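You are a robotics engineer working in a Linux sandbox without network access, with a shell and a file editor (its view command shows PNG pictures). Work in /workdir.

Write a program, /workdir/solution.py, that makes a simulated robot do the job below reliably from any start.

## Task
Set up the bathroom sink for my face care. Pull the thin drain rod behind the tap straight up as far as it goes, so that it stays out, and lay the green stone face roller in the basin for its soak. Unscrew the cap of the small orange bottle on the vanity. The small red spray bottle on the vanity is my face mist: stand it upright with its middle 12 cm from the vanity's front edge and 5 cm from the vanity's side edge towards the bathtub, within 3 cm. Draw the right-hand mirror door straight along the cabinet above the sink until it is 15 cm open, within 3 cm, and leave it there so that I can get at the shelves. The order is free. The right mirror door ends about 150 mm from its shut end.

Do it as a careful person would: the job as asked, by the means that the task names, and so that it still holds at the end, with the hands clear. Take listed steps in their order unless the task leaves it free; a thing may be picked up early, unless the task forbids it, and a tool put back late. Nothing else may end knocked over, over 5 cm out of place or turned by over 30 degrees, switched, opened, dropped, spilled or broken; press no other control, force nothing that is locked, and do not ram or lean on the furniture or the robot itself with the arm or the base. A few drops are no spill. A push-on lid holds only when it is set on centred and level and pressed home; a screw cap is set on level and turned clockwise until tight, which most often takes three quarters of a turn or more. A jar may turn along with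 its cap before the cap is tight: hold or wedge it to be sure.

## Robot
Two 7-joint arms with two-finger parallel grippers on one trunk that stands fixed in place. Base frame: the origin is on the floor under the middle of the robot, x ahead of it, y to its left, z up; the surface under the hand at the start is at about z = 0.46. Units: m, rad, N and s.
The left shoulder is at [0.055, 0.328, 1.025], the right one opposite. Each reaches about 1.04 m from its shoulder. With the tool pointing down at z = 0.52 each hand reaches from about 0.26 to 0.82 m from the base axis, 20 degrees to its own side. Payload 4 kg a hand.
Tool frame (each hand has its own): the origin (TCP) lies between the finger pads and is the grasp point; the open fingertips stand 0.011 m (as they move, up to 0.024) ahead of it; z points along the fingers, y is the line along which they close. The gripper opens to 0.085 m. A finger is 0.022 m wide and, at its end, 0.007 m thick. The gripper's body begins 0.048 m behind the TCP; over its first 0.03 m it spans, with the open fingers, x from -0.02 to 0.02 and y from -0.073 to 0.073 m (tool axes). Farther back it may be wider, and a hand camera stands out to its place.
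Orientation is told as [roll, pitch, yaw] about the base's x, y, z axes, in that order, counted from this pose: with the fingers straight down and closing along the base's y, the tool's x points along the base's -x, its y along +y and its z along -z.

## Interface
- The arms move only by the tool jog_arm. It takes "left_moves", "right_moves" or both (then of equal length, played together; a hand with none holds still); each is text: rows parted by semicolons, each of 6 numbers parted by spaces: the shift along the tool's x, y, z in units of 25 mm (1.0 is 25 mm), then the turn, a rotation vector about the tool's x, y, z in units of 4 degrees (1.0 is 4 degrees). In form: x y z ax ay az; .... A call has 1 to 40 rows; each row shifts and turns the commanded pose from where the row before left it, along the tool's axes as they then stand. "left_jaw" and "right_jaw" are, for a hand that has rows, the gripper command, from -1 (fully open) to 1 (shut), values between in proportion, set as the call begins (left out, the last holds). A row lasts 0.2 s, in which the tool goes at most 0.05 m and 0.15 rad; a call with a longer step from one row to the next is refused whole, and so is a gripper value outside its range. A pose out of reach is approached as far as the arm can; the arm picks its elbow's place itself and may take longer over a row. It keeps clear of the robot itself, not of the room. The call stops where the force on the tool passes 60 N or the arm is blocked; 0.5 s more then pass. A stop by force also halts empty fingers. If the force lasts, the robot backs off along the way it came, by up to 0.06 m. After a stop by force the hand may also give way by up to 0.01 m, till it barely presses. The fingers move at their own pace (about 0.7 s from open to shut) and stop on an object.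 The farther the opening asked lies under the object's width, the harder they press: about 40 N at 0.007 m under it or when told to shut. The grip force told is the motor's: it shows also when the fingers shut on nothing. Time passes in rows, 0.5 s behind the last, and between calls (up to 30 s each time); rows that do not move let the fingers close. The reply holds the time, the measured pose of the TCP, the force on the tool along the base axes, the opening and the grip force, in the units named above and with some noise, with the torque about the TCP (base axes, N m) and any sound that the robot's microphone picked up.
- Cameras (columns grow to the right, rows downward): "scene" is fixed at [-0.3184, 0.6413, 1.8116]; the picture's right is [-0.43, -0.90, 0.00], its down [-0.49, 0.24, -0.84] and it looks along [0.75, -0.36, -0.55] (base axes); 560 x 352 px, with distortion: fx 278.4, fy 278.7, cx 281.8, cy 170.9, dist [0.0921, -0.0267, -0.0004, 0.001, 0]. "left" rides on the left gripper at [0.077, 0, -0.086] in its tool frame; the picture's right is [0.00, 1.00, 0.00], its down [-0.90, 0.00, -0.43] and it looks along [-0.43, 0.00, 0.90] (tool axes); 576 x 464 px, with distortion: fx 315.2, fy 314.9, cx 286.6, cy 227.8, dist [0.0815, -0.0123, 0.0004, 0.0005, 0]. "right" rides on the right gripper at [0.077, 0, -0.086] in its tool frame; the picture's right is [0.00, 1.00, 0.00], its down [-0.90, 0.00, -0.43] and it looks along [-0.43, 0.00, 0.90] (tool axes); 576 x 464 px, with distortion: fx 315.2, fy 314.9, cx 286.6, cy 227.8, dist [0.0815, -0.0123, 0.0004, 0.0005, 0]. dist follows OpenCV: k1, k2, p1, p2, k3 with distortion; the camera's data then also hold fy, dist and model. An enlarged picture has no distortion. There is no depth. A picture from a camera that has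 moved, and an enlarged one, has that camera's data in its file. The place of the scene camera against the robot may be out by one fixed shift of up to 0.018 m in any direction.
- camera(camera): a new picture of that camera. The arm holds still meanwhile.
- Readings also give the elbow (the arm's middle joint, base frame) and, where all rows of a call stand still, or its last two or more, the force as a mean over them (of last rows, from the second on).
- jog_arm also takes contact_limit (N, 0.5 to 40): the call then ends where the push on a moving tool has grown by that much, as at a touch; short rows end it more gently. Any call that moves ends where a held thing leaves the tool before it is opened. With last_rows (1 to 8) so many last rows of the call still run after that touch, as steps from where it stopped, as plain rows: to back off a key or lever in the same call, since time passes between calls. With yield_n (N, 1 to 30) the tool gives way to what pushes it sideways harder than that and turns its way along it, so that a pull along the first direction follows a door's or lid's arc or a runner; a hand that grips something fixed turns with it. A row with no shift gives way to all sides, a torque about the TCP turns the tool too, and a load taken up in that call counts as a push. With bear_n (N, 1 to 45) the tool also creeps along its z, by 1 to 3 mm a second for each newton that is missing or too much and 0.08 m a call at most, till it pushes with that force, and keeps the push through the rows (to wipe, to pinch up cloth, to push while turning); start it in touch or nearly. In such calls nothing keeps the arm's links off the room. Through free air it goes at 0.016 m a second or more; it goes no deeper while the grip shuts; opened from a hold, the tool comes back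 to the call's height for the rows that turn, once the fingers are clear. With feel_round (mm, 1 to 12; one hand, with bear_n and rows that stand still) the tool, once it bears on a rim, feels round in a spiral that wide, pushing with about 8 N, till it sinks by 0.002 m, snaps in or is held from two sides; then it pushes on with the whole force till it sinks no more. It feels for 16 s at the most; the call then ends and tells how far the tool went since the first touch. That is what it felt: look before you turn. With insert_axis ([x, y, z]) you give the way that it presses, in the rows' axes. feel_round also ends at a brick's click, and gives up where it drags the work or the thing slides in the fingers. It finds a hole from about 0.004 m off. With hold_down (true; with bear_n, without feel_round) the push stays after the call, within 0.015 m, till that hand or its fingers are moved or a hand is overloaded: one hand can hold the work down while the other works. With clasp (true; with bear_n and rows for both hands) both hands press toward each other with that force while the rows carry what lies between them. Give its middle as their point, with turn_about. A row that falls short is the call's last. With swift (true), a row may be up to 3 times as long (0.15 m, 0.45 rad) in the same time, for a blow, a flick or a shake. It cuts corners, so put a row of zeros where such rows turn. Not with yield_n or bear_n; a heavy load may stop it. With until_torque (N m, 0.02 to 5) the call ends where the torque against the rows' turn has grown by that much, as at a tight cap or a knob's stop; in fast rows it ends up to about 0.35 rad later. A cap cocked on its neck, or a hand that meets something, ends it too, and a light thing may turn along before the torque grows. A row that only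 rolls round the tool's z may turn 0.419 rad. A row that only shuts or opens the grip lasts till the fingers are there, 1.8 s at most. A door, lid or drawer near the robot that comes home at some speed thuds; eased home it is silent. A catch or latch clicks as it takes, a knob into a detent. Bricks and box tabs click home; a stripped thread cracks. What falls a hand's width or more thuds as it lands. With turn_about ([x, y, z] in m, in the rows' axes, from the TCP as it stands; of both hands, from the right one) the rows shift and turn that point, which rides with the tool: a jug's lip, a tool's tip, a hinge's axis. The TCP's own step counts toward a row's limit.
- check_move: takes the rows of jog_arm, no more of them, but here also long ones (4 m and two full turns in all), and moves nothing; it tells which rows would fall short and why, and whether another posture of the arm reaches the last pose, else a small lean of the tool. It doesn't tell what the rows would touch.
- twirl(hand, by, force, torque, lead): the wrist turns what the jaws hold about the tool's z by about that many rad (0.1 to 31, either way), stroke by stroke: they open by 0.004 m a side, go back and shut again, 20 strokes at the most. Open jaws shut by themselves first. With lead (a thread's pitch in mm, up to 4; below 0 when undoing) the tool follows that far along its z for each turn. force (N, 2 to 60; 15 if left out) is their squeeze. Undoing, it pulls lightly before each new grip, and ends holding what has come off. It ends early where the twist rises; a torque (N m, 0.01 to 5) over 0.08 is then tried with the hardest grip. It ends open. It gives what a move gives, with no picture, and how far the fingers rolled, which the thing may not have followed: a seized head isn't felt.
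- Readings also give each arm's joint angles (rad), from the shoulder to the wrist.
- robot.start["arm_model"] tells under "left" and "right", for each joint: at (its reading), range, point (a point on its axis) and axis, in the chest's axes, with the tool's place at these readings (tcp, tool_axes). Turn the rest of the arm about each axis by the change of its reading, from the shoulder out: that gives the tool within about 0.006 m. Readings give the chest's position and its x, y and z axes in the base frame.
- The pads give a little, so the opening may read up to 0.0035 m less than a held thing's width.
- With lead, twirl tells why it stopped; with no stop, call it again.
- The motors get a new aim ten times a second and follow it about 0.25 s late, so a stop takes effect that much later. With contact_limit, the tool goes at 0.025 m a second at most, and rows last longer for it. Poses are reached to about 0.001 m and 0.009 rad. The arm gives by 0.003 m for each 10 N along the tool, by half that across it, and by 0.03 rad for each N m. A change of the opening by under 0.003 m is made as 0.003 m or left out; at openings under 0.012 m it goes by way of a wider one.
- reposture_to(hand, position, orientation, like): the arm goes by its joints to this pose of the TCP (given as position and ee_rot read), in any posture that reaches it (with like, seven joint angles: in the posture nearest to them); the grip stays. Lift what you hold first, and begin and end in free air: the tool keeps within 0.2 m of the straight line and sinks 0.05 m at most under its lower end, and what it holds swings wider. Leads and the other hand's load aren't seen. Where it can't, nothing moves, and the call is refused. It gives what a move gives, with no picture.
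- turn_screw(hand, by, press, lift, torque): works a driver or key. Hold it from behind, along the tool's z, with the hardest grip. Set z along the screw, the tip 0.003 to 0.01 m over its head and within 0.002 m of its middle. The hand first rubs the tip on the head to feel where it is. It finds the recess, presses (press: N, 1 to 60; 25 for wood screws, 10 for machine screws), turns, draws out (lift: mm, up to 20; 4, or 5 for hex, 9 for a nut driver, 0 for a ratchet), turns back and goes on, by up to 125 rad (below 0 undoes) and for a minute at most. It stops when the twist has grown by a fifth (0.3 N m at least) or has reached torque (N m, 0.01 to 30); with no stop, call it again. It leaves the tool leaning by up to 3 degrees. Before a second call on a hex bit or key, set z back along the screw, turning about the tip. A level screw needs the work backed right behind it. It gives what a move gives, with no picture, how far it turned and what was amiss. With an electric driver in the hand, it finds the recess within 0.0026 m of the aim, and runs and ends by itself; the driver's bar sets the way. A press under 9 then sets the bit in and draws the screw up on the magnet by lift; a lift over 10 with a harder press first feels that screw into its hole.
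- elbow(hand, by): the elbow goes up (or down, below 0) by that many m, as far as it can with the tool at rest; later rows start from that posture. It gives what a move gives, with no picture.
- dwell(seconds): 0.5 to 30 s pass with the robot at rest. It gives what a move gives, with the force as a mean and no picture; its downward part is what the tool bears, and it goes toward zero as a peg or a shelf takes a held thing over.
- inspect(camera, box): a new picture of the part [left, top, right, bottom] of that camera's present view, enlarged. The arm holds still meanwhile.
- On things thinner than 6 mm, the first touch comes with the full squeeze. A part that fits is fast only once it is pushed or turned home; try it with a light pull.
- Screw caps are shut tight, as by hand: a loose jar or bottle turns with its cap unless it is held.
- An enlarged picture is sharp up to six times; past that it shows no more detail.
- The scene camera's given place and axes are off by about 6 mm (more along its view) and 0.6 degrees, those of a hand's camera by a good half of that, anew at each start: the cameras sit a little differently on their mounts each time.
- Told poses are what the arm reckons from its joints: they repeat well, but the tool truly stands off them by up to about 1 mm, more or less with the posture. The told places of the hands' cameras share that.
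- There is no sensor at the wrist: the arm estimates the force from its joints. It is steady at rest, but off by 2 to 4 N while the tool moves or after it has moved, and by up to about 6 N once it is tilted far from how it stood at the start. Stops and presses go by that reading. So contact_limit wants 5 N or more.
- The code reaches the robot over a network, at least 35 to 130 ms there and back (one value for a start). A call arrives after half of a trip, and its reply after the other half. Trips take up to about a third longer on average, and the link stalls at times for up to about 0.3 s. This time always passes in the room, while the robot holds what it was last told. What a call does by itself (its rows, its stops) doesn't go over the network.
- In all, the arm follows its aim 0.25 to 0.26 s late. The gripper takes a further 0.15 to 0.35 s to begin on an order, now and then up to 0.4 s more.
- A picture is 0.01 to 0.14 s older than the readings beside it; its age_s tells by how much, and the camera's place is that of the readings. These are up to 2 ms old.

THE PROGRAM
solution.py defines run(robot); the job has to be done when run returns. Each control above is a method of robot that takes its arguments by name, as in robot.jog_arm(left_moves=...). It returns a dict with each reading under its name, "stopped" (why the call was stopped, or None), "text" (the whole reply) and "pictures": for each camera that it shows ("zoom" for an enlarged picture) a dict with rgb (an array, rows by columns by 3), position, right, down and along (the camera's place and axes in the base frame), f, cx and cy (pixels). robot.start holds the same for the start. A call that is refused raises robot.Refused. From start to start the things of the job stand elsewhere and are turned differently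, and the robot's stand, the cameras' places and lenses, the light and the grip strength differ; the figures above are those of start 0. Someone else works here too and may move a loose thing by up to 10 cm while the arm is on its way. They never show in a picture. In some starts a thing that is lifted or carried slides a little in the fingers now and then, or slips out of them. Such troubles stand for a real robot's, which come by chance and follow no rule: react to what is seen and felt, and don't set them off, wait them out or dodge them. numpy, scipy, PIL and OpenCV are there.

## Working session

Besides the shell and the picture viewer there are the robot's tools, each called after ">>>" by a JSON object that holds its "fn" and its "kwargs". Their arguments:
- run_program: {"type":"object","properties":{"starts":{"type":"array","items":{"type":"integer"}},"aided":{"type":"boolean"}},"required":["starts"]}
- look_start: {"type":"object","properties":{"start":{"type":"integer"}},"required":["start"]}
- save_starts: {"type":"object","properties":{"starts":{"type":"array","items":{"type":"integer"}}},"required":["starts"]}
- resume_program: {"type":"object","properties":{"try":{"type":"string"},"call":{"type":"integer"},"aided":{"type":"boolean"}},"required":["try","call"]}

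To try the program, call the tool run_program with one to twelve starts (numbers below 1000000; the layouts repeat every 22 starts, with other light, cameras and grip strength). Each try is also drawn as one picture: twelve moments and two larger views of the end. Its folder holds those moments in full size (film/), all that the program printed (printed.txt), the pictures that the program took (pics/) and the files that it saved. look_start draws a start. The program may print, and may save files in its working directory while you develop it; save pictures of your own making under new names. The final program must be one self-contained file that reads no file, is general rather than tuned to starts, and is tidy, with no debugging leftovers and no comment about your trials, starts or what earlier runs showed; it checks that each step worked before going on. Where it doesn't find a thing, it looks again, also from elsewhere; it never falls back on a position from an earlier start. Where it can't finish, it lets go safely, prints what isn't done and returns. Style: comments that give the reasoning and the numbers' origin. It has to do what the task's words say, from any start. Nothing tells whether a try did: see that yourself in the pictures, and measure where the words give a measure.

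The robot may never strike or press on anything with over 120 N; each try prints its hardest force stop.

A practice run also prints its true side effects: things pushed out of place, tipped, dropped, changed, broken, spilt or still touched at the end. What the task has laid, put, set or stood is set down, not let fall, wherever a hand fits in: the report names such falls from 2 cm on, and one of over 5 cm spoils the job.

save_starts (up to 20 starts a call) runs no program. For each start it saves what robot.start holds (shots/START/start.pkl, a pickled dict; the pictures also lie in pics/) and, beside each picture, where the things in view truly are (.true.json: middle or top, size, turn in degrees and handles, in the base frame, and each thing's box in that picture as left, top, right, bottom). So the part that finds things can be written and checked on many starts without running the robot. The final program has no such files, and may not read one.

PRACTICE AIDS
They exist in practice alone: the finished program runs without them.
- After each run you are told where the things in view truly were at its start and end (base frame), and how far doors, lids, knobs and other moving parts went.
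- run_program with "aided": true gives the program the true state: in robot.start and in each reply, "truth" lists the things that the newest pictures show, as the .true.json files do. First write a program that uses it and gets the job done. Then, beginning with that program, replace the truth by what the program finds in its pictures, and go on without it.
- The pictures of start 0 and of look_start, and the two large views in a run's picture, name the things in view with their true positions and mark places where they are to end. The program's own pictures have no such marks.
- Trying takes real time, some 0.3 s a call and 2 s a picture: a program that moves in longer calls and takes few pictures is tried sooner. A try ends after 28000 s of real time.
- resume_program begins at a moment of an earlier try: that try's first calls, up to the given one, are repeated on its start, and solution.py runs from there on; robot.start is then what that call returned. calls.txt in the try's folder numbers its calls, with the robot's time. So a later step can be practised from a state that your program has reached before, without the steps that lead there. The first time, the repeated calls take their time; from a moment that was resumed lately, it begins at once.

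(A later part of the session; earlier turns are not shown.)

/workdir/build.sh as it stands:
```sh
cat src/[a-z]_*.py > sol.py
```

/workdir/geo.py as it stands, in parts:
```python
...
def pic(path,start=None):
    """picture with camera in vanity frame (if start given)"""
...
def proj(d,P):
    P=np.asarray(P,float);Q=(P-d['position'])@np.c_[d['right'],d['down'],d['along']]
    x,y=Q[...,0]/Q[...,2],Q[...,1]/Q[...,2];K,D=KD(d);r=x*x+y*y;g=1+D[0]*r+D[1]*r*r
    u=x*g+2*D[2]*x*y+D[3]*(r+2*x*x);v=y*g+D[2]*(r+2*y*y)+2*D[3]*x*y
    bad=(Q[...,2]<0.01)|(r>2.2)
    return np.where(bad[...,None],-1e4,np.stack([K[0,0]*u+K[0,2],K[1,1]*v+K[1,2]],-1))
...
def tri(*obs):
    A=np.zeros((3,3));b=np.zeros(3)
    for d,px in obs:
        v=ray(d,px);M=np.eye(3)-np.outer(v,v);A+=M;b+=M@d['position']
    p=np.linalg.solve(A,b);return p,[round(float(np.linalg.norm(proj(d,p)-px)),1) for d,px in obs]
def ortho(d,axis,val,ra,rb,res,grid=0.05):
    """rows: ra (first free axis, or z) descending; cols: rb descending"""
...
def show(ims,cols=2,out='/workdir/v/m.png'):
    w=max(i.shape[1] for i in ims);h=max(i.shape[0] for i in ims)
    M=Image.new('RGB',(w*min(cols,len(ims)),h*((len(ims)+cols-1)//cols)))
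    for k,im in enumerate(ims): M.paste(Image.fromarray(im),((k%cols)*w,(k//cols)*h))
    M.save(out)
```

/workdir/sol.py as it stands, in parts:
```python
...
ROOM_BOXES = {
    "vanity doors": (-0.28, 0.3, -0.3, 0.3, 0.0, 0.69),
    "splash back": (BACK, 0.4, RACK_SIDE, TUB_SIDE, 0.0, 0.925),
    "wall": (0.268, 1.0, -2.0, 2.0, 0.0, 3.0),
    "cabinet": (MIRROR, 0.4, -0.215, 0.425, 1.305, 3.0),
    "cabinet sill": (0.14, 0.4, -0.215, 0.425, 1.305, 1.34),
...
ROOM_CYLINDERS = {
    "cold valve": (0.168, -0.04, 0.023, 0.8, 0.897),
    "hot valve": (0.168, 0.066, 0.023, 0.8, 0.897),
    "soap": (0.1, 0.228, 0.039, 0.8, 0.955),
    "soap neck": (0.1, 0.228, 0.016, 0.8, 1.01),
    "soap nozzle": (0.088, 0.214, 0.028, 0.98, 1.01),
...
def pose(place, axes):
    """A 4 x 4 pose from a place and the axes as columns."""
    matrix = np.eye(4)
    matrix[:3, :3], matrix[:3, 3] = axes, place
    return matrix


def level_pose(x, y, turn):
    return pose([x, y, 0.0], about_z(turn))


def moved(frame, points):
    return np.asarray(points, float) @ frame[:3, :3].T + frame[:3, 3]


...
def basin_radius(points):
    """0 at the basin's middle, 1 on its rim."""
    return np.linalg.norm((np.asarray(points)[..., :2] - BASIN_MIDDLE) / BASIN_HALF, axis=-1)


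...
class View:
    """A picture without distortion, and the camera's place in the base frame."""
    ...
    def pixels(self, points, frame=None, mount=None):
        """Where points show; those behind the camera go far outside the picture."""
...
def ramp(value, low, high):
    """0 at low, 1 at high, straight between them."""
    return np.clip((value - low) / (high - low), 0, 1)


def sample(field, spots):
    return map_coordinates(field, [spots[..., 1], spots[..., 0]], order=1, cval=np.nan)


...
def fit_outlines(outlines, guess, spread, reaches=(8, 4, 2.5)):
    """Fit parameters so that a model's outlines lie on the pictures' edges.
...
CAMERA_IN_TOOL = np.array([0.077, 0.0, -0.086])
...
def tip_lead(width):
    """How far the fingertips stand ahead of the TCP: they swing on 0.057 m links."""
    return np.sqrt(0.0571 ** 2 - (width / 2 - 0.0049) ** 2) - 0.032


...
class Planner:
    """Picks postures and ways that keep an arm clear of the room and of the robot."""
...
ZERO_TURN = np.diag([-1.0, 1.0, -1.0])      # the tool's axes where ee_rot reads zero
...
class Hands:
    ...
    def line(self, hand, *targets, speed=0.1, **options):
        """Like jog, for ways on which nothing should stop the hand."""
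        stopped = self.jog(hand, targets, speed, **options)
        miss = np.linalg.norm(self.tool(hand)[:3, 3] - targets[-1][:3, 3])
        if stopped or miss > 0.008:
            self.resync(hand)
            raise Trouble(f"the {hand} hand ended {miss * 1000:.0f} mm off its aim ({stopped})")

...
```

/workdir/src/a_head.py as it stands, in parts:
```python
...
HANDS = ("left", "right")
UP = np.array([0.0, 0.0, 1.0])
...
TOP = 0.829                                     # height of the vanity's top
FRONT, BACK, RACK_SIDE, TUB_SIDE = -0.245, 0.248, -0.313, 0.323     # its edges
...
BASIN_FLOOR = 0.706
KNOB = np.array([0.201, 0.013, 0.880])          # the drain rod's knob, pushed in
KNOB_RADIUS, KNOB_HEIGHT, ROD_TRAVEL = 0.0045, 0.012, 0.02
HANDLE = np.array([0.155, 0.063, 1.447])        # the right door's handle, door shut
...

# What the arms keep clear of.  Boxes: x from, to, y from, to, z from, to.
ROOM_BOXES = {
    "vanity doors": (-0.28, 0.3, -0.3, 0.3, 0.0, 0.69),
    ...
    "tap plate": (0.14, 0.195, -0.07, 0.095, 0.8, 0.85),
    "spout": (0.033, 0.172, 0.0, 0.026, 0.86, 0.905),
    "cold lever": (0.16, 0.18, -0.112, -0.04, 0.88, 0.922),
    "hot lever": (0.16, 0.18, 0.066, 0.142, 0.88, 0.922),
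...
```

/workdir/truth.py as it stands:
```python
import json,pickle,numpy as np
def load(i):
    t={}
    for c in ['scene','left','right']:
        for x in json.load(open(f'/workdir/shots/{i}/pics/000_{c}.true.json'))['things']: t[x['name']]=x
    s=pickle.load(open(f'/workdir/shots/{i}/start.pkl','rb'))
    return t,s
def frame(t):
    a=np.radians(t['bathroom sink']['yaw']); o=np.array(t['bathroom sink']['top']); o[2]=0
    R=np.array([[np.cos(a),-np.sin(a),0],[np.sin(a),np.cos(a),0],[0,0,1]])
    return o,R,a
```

```bash
cd /workdir
cat > t_wire.py <<'E'
from geo import *
import sol,glob,sys,itertools
def wire(d,s=1):
    im=cv2.resize(d['rgb'],None,fx=s,fy=s,interpolation=cv2.INTER_CUBIC) if s!=1 else d['rgb'].copy()
    def ln(P,c):
        p=proj(d,P)*s
        for a,b in zip(p,p[1:]):
            if abs(a).max()<3000 and abs(b).max()<3000: cv2.line(im,tuple(np.int32(a*16)),tuple(np.int32(b*16)),c,1,cv2.LINE_AA,4)
    for n,b in sol.ROOM_BOXES.items():
        if n not in('tap plate','spout','cold lever','hot lever','tubes','sprayer head','curling iron','rack'):continue
        b=list(b);b[4]=max(b[4],.829)
        C=np.array(list(itertools.product(b[:2],b[2:4],b[4:])))
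        for i in range(8):
            for k in(1,2,4):
                if not i&k: ln(np.linspace(C[i],C[i|k],12),(0,0,255))
    t=np.linspace(0,6.284,25)
    for n,(x,y,r,z0,z1) in sol.ROOM_CYLINDERS.items():
        for z in(max(z0,.829),z1): ln(np.c_[x+r*np.cos(t),y+r*np.sin(t),0*t+z],(0,160,0))
    return im
if __name__=='__main__':
    ims=[]
    for n in ['002_left','004_left','007_zoom','016_zoom','019_zoom','023_zoom']: pass
    fs=[f for f in sorted(glob.glob('runs/009_start3/pics/*.png')) if '000_' not in f];print([f[-12:] for f in fs])
    show([wire(pic(f)) for f in fs if 'zoom' in f or f==fs[-1] or f==fs[1]],3)
E
python3 t_wire.py
```

```text
['004_left.png', '008_left.png', '012_left.png', '013_zoom.png', '026_left.png', '027_zoom.png', '030_left.png', '031_zoom.png', '034_left.png', '035_zoom.png', '041_left.png']
```

View /workdir/v/m.png

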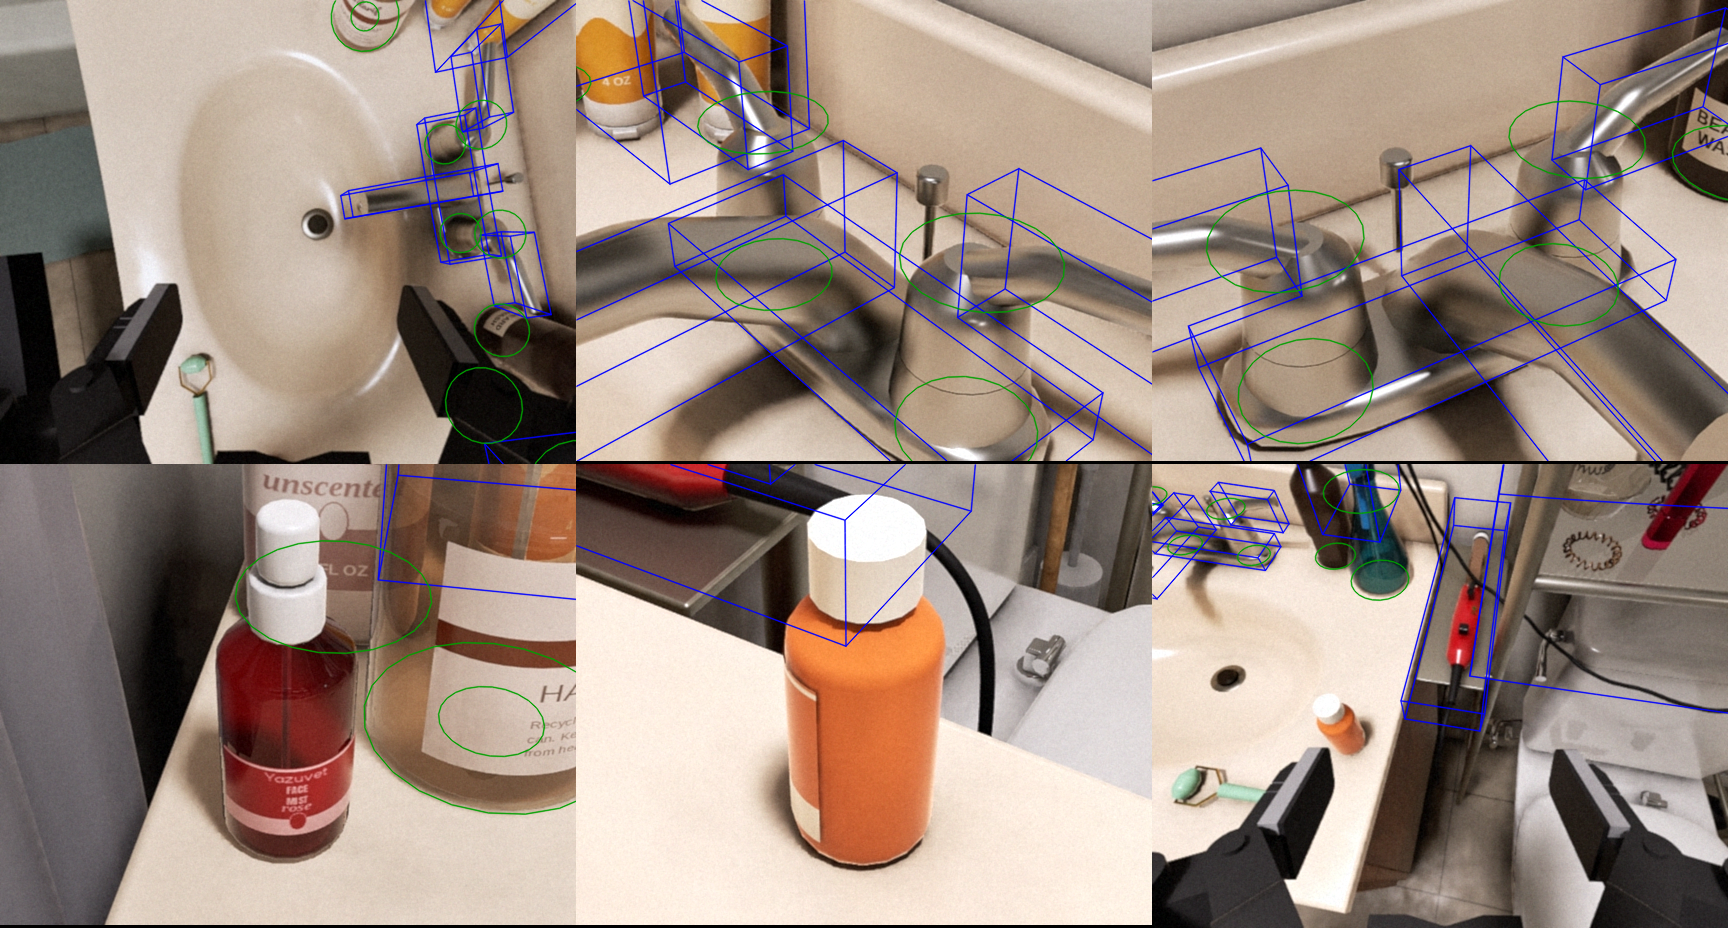

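```bash
cd /workdir; cat > t_side.py <<'E'
from geo import *
def side(d,c,z0,z1,half,res,grid=.005):
    v=np.array([*c,0])-d['position'];v[2]=0;v/=np.linalg.norm(v);r=np.array([v[1],-v[0],0])
    e=dict(d);M=np.array([v,-r,[0,0,1]]);e['position']=M@(d['position']-[*c,0])
    for k in['right','down','along']:e[k]=M@d[k]
    return ortho(e,0,0,(z0,z1),(-half,half),res,grid)
P=lambda n:pic(f'runs/009_start3/pics/{n}.png')
a,b=P('013_zoom'),P('027_zoom')
print('knob top',tri((a,(357,171)),(b,(244,154))), 'spout knee',tri((a,(230,216)),(b,(400,240))))
show([side(P('035_zoom'),(-.095,-.272),.81,.935,.03,.0002,.01),side(P('031_zoom'),(.051,.283),.81,.935,.03,.0002,.01),side(a,(.201,.013),.85,.9,.012,.00008,.01),ortho(P('008_left'),2,.837,(-.19,-.14),(-.275,-.115),.00025,.01)[:,:].transpose(1,0,2).copy()],4)
E
python3 t_side.py
```

```text
knob top (array([0.2002, 0.0124, 0.8884]), [0.2, 0.2]) spout knee (array([ 0.1321, -0.0012,  0.9015]), [20.0, 19.4])
```

View /workdir/v/m.png

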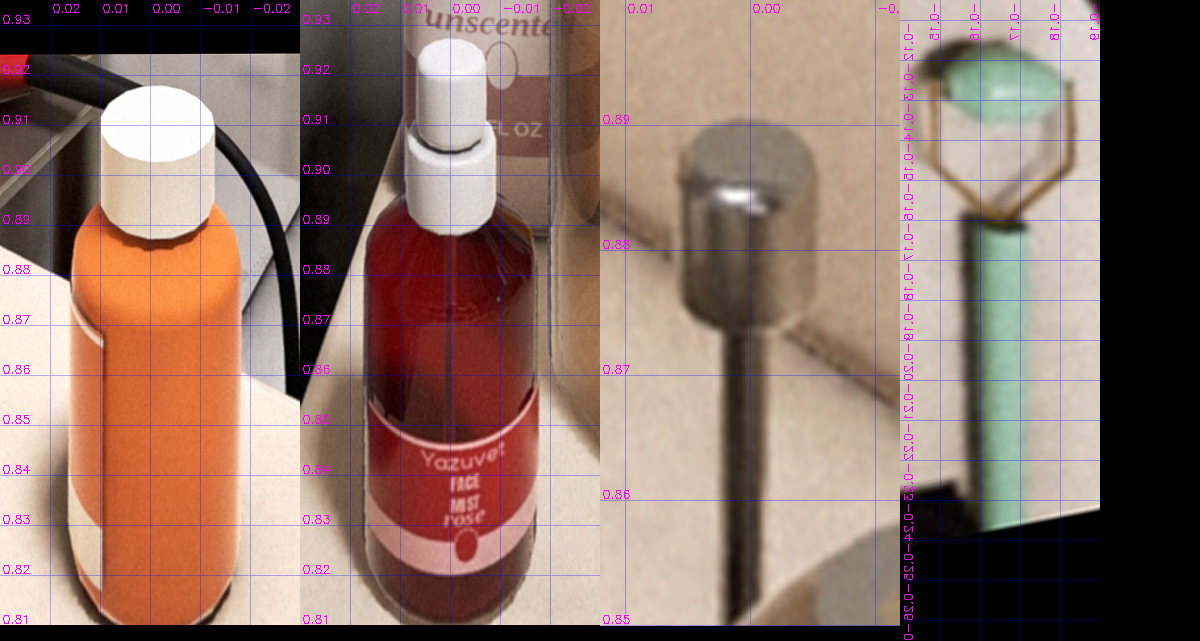

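```bash
cd /workdir; python3 - <<'E'
s=open('src/a_head.py').read()
s=s.replace('''KNOB = np.array([0.201, 0.013, 0.880])          # the drain rod's knob, pushed in
KNOB_RADIUS, KNOB_HEIGHT, ROD_TRAVEL = 0.0045, 0.012, 0.02''','''KNOB = np.array([0.201, 0.013, 0.885])          # the drain rod's knob, pushed in
KNOB_RADIUS, KNOB_HEIGHT, ROD_TRAVEL = 0.0055, 0.01, 0.02''')
s=s.replace('''    "spout": (0.033, 0.172, 0.0, 0.026, 0.86, 0.905),
''','''    "spout": (0.033, 0.145, -0.001, 0.027, 0.86, 0.905),
    "spout foot": (0.14, 0.18, -0.003, 0.029, 0.8, 0.88),
''')
s=s.replace('''
# What the arms keep clear of.''','''
# --- The loose things ---
# Outlines of round things: (radius, height over the foot).  The two small
# bottles have the same body.
BOTTLE_RADIUS = 0.017
BOTTLE_BODY = [(0.015, 0.0), (BOTTLE_RADIUS, 0.003), (BOTTLE_RADIUS, 0.057), (0.0145, 0.065)]
CAP_RADIUS, CAP_FOOT, CAP_HEIGHT = 0.0115, 0.071, 0.015
SPRAY_HEAD_RADIUS, MIST_HEIGHT = 0.009, 0.098
ROLLER_LENGTH, ROLLER_THICKNESS = 0.134, 0.012      # the thickness is its handle's

# What the arms keep clear of.''')
open('src/a_head.py','w').write(s)
s=open('src/c_see.py').read()
s+='''

def finger_outlines(view, tool, width, mount):
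    """The outlines of the two finger pads, which are dark before a bright ground.

    tool is the hand's pose in the base frame.  A pad is 0.022 wide and 0.007
    thick; the sides stop 0.002 short of its rounded corners.
    """
    tip, face = tip_lead(width), width / 2
    corners = np.array([(0.0107, face + 0.006, tip - 0.0003), (0.0107, face + 0.001, tip - 0.0003),
                        (0.009, face, tip), (-0.009, face, tip),
                        (-0.011, face, tip - 0.003), (-0.011, face, tip - 0.025)])
    sides = np.array([(0, 1), (2, 3), (4, 5)])
    return [(-view.grey, view.pixels(corners * [1, sign, 1], tool, mount), sides[:, ::-sign])
            for sign in (-1, 1)]


def top_outline(view, frame, mount):
    """The side and front edges of the vanity's top, as far as no bottles hide them."""
    corners = [(0.08, RACK_SIDE, TOP), (FRONT, RACK_SIDE, TOP),
               (FRONT, TUB_SIDE, TOP), (0.0, TUB_SIDE, TOP)]
    return view.grey, view.pixels(corners, frame, mount), [(0, 1), (1, 2), (2, 3)]


# A hand camera sits off its told place by some 3 mm and 0.35 degrees in all.
MOUNT_SPREAD = np.array(3 * [0.003] + 3 * [0.004])


def fit_mount(view, tool, width):
    """A hand camera's shift on its mount, from where the fingers show."""
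    return fit_outlines(lambda mount: finger_outlines(view, tool, width, mount),
                        np.zeros(6), MOUNT_SPREAD, reaches=(20, 8, 3))


def fit_vanity(shots, place, mount):
    """The vanity's place and the camera's mount together, from views of one hand.

    shots lists (view, tool, width).  Views from two sides tell the camera's turn
    on its mount from the vanity's place; the fingers tell its shift.
    """
    place, _ = fit_outlines(
        lambda p: [top_outline(view, level_pose(*p), mount) for view, _, _ in shots],
        place, (0.03, 0.03, 0.1), reaches=(35, 15, 6))

    def outlines(p):
        return [outline for view, tool, width in shots for outline in
                [top_outline(view, level_pose(*p[:3]), p[3:])]
                + finger_outlines(view, tool, width, p[3:])]

    both, share = fit_outlines(outlines, np.r_[place, mount], np.r_[0.01, 0.01, 0.02, MOUNT_SPREAD],
                               reaches=(5, 3))
    return both[:3], both[3:], share


def colour_field(view, colour):
    """How much each pixel has a thing's colour (0 to 1), whatever the light."""
    hue, saturation, value = cv2.cvtColor(view.rgb, cv2.COLOR_RGB2HSV).transpose(2, 0, 1)
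    middle, half, pale, full = COLOURS[colour]
    off = np.abs((hue - middle + 180) % 360 - 180)
    return ramp(off, 1.5 * half, half) * ramp(saturation, pale, full) * ramp(value, 0.06, 0.14)


# Hue and its half width in degrees; the saturation from which it counts, and fully.
COLOURS = {"orange": (24, 9, 0.4, 0.65), "red": (357, 12, 0.3, 0.55), "green": (135, 40, 0.06, 0.18)}


def round_points(foot, outline):
    """Points on the rings of an upright round thing."""
    angles = np.linspace(0, 2 * np.pi, 24, endpoint=False)
    ring = np.column_stack([np.cos(angles), np.sin(angles), 0 * angles])
    return np.concatenate([foot + radius * ring + height * UP for radius, height in outline])


def over_top(xs, ys, margin):
    """Which places of a grid lie on the flat of the vanity's top, or that near it."""
    grid = np.stack(np.meshgrid(xs, ys, indexing="ij"), axis=-1)
    return ((grid[..., 0] > FRONT - margin) & (grid[..., 0] < BACK)
            & (grid[..., 1] > RACK_SIDE - margin) & (grid[..., 1] < TUB_SIDE + margin)
            & (basin_radius(grid) > 0.9))


def find_bottle(views, colour, near=None, within=0.15):
    """The foot of the small upright bottle of that colour, or None.

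    Every place on the top is tried: the colour has to show all up the bottle's
    axis and not beside it, and the white head has to show above it.
    """
    cell = 0.003
    xs, ys = np.arange(FRONT - 0.03, BACK, cell), np.arange(RACK_SIDE - 0.03, TUB_SIDE + 0.03, cell)
    grid = np.stack(np.meshgrid(xs, ys, [TOP], indexing="ij"), axis=-1)[:, :, 0]
    fields = [colour_field(view, colour) for view in views]
    scores = []
    for view, field in zip(views, fields):
        camera = moved(np.linalg.inv(view.frame), view.place)
        across = np.cross(grid - camera, UP)
        across /= np.maximum(np.linalg.norm(across, axis=-1, keepdims=True), 1e-6)

        def mean(field, sideways, heights):
            return np.mean([sample(field, view.pixels(grid + side * across + height * UP))
                            for side in sideways for height in heights], axis=0)

        body = mean(field, (-0.012, 0.0, 0.012), (0.0, 0.015, 0.03, 0.045))
        beside = mean(field, (-0.024, 0.024), (0.01, 0.04))
        white = ramp(view.rgb.min(axis=2) / (view.rgb.max(axis=2) + 1e-3), 0.6, 0.8)
        head = mean(white * ramp(view.grey, 0.25, 0.4), (-0.004, 0.004), (0.08, 0.086))
        scores.append(np.nan_to_num((body - beside) * (0.5 + 0.5 * head)))
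    score = 0.7 * np.max(scores, axis=0) + 0.3 * np.mean(scores, axis=0)
    score[~over_top(xs, ys, 0.005)] = 0
    if near is not None:
        score[np.linalg.norm(grid[..., :2] - near[:2], axis=-1) > within] = 0
    best = np.unravel_index(score.argmax(), score.shape)
    if score[best] < 0.35:
        return None
    place, share = fit_outlines(
        lambda p: [(field, view.pixels(round_points(np.r_[p, TOP], BOTTLE_BODY)), None)
                   for view, field in zip(views, fields)], grid[best][:2], (0.005, 0.005))
    if DEBUG: print('   bottle', colour, round(score[best], 2), round(share, 2), grid[best][:2] - place)
    return np.r_[place, TOP] if share > 0.25 else None
'''
open('src/c_see.py','w').write(s)
E
echo "DEBUG=False" > src/y_debug.py; sh build.sh
cat > t_fit.py <<'E'
from sol import *
import sol,geo,truth
np.set_printoptions(precision=4,suppress=True,linewidth=200)
sol.DEBUG=False
def toolof(v):
    A=v.axes@np.array([[0,1,0],[-.9025,0,-.4307],[-.4307,0,.9025]]);return pose(v.place-A@CAMERA_IN_TOOL,A)
if __name__=='__main__':
    rel=[]
    for i in range(0,62):
        t,s=truth.load(i);o,R,a=truth.frame(t);F=pose(o,R);out=f'{i:2d}'
        for h in HANDS:
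            T=pose(s[h+'_position'],Rotation.from_euler('xyz',s[h+'_ee_rot']).as_matrix()@ZERO_TURN);v=View(s['pictures'][h])
            rel.append(np.r_[(v.place-T[:3,3])@T[:3,:3],(T[:3,:3].T@v.axes).ravel()])
        h='left' if a>-.1 else 'right';v=View(s['pictures'][h]);v.frame=F
        T=pose(s[h+'_position'],Rotation.from_euler('xyz',s[h+'_ee_rot']).as_matrix()@ZERO_TURN)
        m,sh=fit_mount(v,T,s[h+'_grip_width']);v.mount=m;out+=f' mount {(m[:3]*1000).round(1)} {sh:.2f}'
        for n,c in[('travel shower gel','orange'),('face mist bottle','red')]:
            g=moved(np.linalg.inv(F),t[n]['centre']);p=find_bottle([v],c)
            out+=f' {c} {None if p is None else ((p-g)[:2]*1000).round(1)}'
        print(out)
    print(np.mean(rel,0),np.std(rel,0))
E
python3 t_fit.py
```

```text
 0 mount [-2.5  0.9 -0.6] 0.83 orange [-2.5 -0.1] red None
 1 mount [ -1.2   9.9 -11.5] 0.98 orange None red [-18.6  16.7]
 2 mount [-2.6 -1.6  8.3] 0.79 orange [ 0.8 -1.3] red None
 3 mount [-2.  -0.6 -2.7] 0.87 orange [-0.4 -3.7] red [-12.8 -18.2]
 4 mount [2.7 0.1 2.7] 0.85 orange [5.2 7. ] red None
 5 mount [1.2 2.9 2.3] 0.87 orange [ 0.9 -0.1] red [3.7 2.4]
 6 mount [-0.1 -1.8  2.4] 0.76 orange [279.6 449.9] red [2.1 4.6]
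 7 mount [ 0.  -0.9  3.5] 0.87 orange None red [5.7 2.8]
 8 mount [ 2.8 -1.3 -3. ] 0.84 orange [ 1.1 -2.1] red [ -8.8 -12.4]
 9 mount [-1.2 -0.7  7.2] 0.79 orange [-4.1 -3.6] red [-0.6 -2.7]
10 mount [-3.5 -0.   4.3] 0.86 orange None red [12.8  0.2]
11 mount [ 2.9  0.5 -5.3] 0.83 orange [210.3 122. ] red [13.9 10.3]
12 mount [-0.1  4.5  7.5] 0.87 orange [-1.1  2.9] red [10.7  0.1]
13 mount [-2.5  1.6  2.2] 0.86 orange [ 3.  -7.4] red [4.5 6.4]
14 mount [ 3.3  1.3 -3.3] 0.86 orange None red [6.1 3.9]
15 mount [0.2 1.8 6.5] 0.83 orange [-1.2  4.4] red [-14.8  -1.5]
16 mount [-0.   2.6 -2.7] 0.87 orange [2.5 0.5] red [-10.1 -13.5]
17 mount [-0.2  0.7 -7.1] 0.86 orange [-4.3 -4.2] red [-0.9 -5.2]
18 mount [1.  1.  2.5] 0.65 orange [285.5 454.1] red [ 6.9 -3.6]
19 mount [ 0.7 -3.1 -3.5] 0.85 orange [10.5 -6.3] red [3.9 4. ]
20 mount [-1.7  9.7  0. ] 0.90 orange [-25.4   4. ] red None
21 mount [4.1 0.6 5.4] 0.83 orange [-3.1  0.2] red None
22 mount [-2.3 -1.8  8.8] 0.85 orange [ 1.8 -2.9] red None
23 mount [-1.   6.   4.1] 0.86 orange [-4.8  1.9] red [ 9.9 -0.5]
24 mount [ 0.4 -4.9  1. ] 0.84 orange [ 6.8 -8.1] red None
25 mount [3.8 2.1 2. ] 0.86 orange [-2.3  0.2] red [-4.   3.4]
26 mount [-1.9  1.9  3.6] 0.83 orange [3.9 5.4] red None
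27 mount [-1.3  2.7  0.2] 0.87 orange [-0.7  5.4] red [2.4 3.5]
28 mount [ 2.1  1.1 -9.1] 0.66 orange [294.8 434.2] red [10.7 -6. ]
29 mount [-0.5 -0.9  5.7] 0.87 orange None red [13.8 -0.3]
30 mount [-1.4  2.7 -1.5] 0.85 orange [ 1.8 -1.9] red [4.5 6.7]
31 mount [ 4.  -1.1  0.3] 0.76 orange [ 1.1 -6.2] red [12.5  0.7]
32 mount [-4.4  4.2 -2.9] 0.85 orange None red [13.2 -2.1]
33 mount [3.2 3.4 0.6] 0.82 orange None red [16.1 17.7]
34 mount [-3.3  1.4  0.2] 0.86 orange [-0.5 -0.5] red [13.7 -0.6]
35 mount [ 1.1 -3.3 -0.1] 0.84 orange [ 2.6 -7.6] red [2.  4.3]
36 mount [-0.8  3.7 -0.2] 0.93 orange [257.4 423.6] red [-20.  -22.8]
37 mount [-7.1 13.7 -4.1] 0.78 orange [-23.4  95.9] red [-21.3  48. ]
38 mount [-1.3 -3.6  1. ] 0.85 orange [ 1.3 -1.1] red [3.9 5.3]
39 mount [-1.2 -2.7 -2.8] 0.86 orange [-1.1 -1. ] red [1.  4.4]
40 mount [ 0.3 14.  -3.8] 0.73 orange [228.7 502.2] red [-30.2  32.2]
41 mount [ 2.4  3.2 -5.8] 0.85 orange [12.9 -6. ] red None
42 mount [-2.6 -1.9  4.8] 0.69 orange [-1.8  1.5] red None
43 mount [-1.8 -4.4  2. ] 0.86 orange [ 0.2 -0.3] red None
44 mount [-0.7 -0.8  4.6] 0.83 orange [ 0.9 -1.1] red None
45 mount [-1.9  0.7  7. ] 0.87 orange [-1.6  2.9] red [12.4 -0.2]
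46 mount [-0.7  0.2 -0.4] 0.84 orange [ 5.  -6.6] red None
47 mount [-1.3  1.8  1.6] 0.85 orange [ 0.7 -2.4] red [3.9 6.7]
48 mount [-1.5 -1.6  4.9] 0.82 orange [4.9 7.7] red None
49 mount [ 2.2 -0.7  4.2] 0.78 orange [-6.3  9.7] red [0.6 4.2]
50 mount [ 2.3 -0.4 -5.8] 0.62 orange [286.1 436.3] red [ 6.4 -6.1]
51 mount [ 0.2 -0.2  7.1] 0.87 orange None red [11.5 -1.4]
52 mount [-2.8  0.7  3.4] 0.84 orange [ 1.7 -1.2] red [4.3 7.2]
53 mount [-0.7  1.9  1.5] 0.85 orange [ 1.5 -2.1] red [4.4 1.7]
54 mount [2.2 1.  2.2] 0.87 orange [-223.6  382.5] red [ 4.4 -2.3]
55 mount [ 1.4 11.3  4. ] 0.82 orange None red [-70.6 -44.7]
56 mount [-0.7  0.6  3.9] 0.86 orange [ 5.7 -0.7] red [18.   1.8]
57 mount [-0.4  0.2  2.5] 0.85 orange [ 3.8 -7.6] red [4.8 7.4]
58 mount [ 2.9 -4.1  6.2] 0.86 orange [278.7 435.1] red [9.8 5.3]
59 mount [ 0.6  1.3 -0.2] 0.72 orange [ 2.3 -6.7] red [10.4  2.7]
60 mount [-0.9  1.6 -5.2] 0.87 orange [-1.4 -0.4] red [-0.5  3. ]
61 mount [-0.6  1.7  7.2] 0.84 orange [ 0.6 -2.9] red None
[ 0.0768 -0.0001 -0.0865  0.     -0.9027 -0.4302  1.      0.0002 -0.0003  0.0004 -0.4302  0.9027] [0.001  0.0008 0.0003 0.001  0.0004 0.0009 0.     0.0011 0.001  0.0011 0.0009 0.0004]
```

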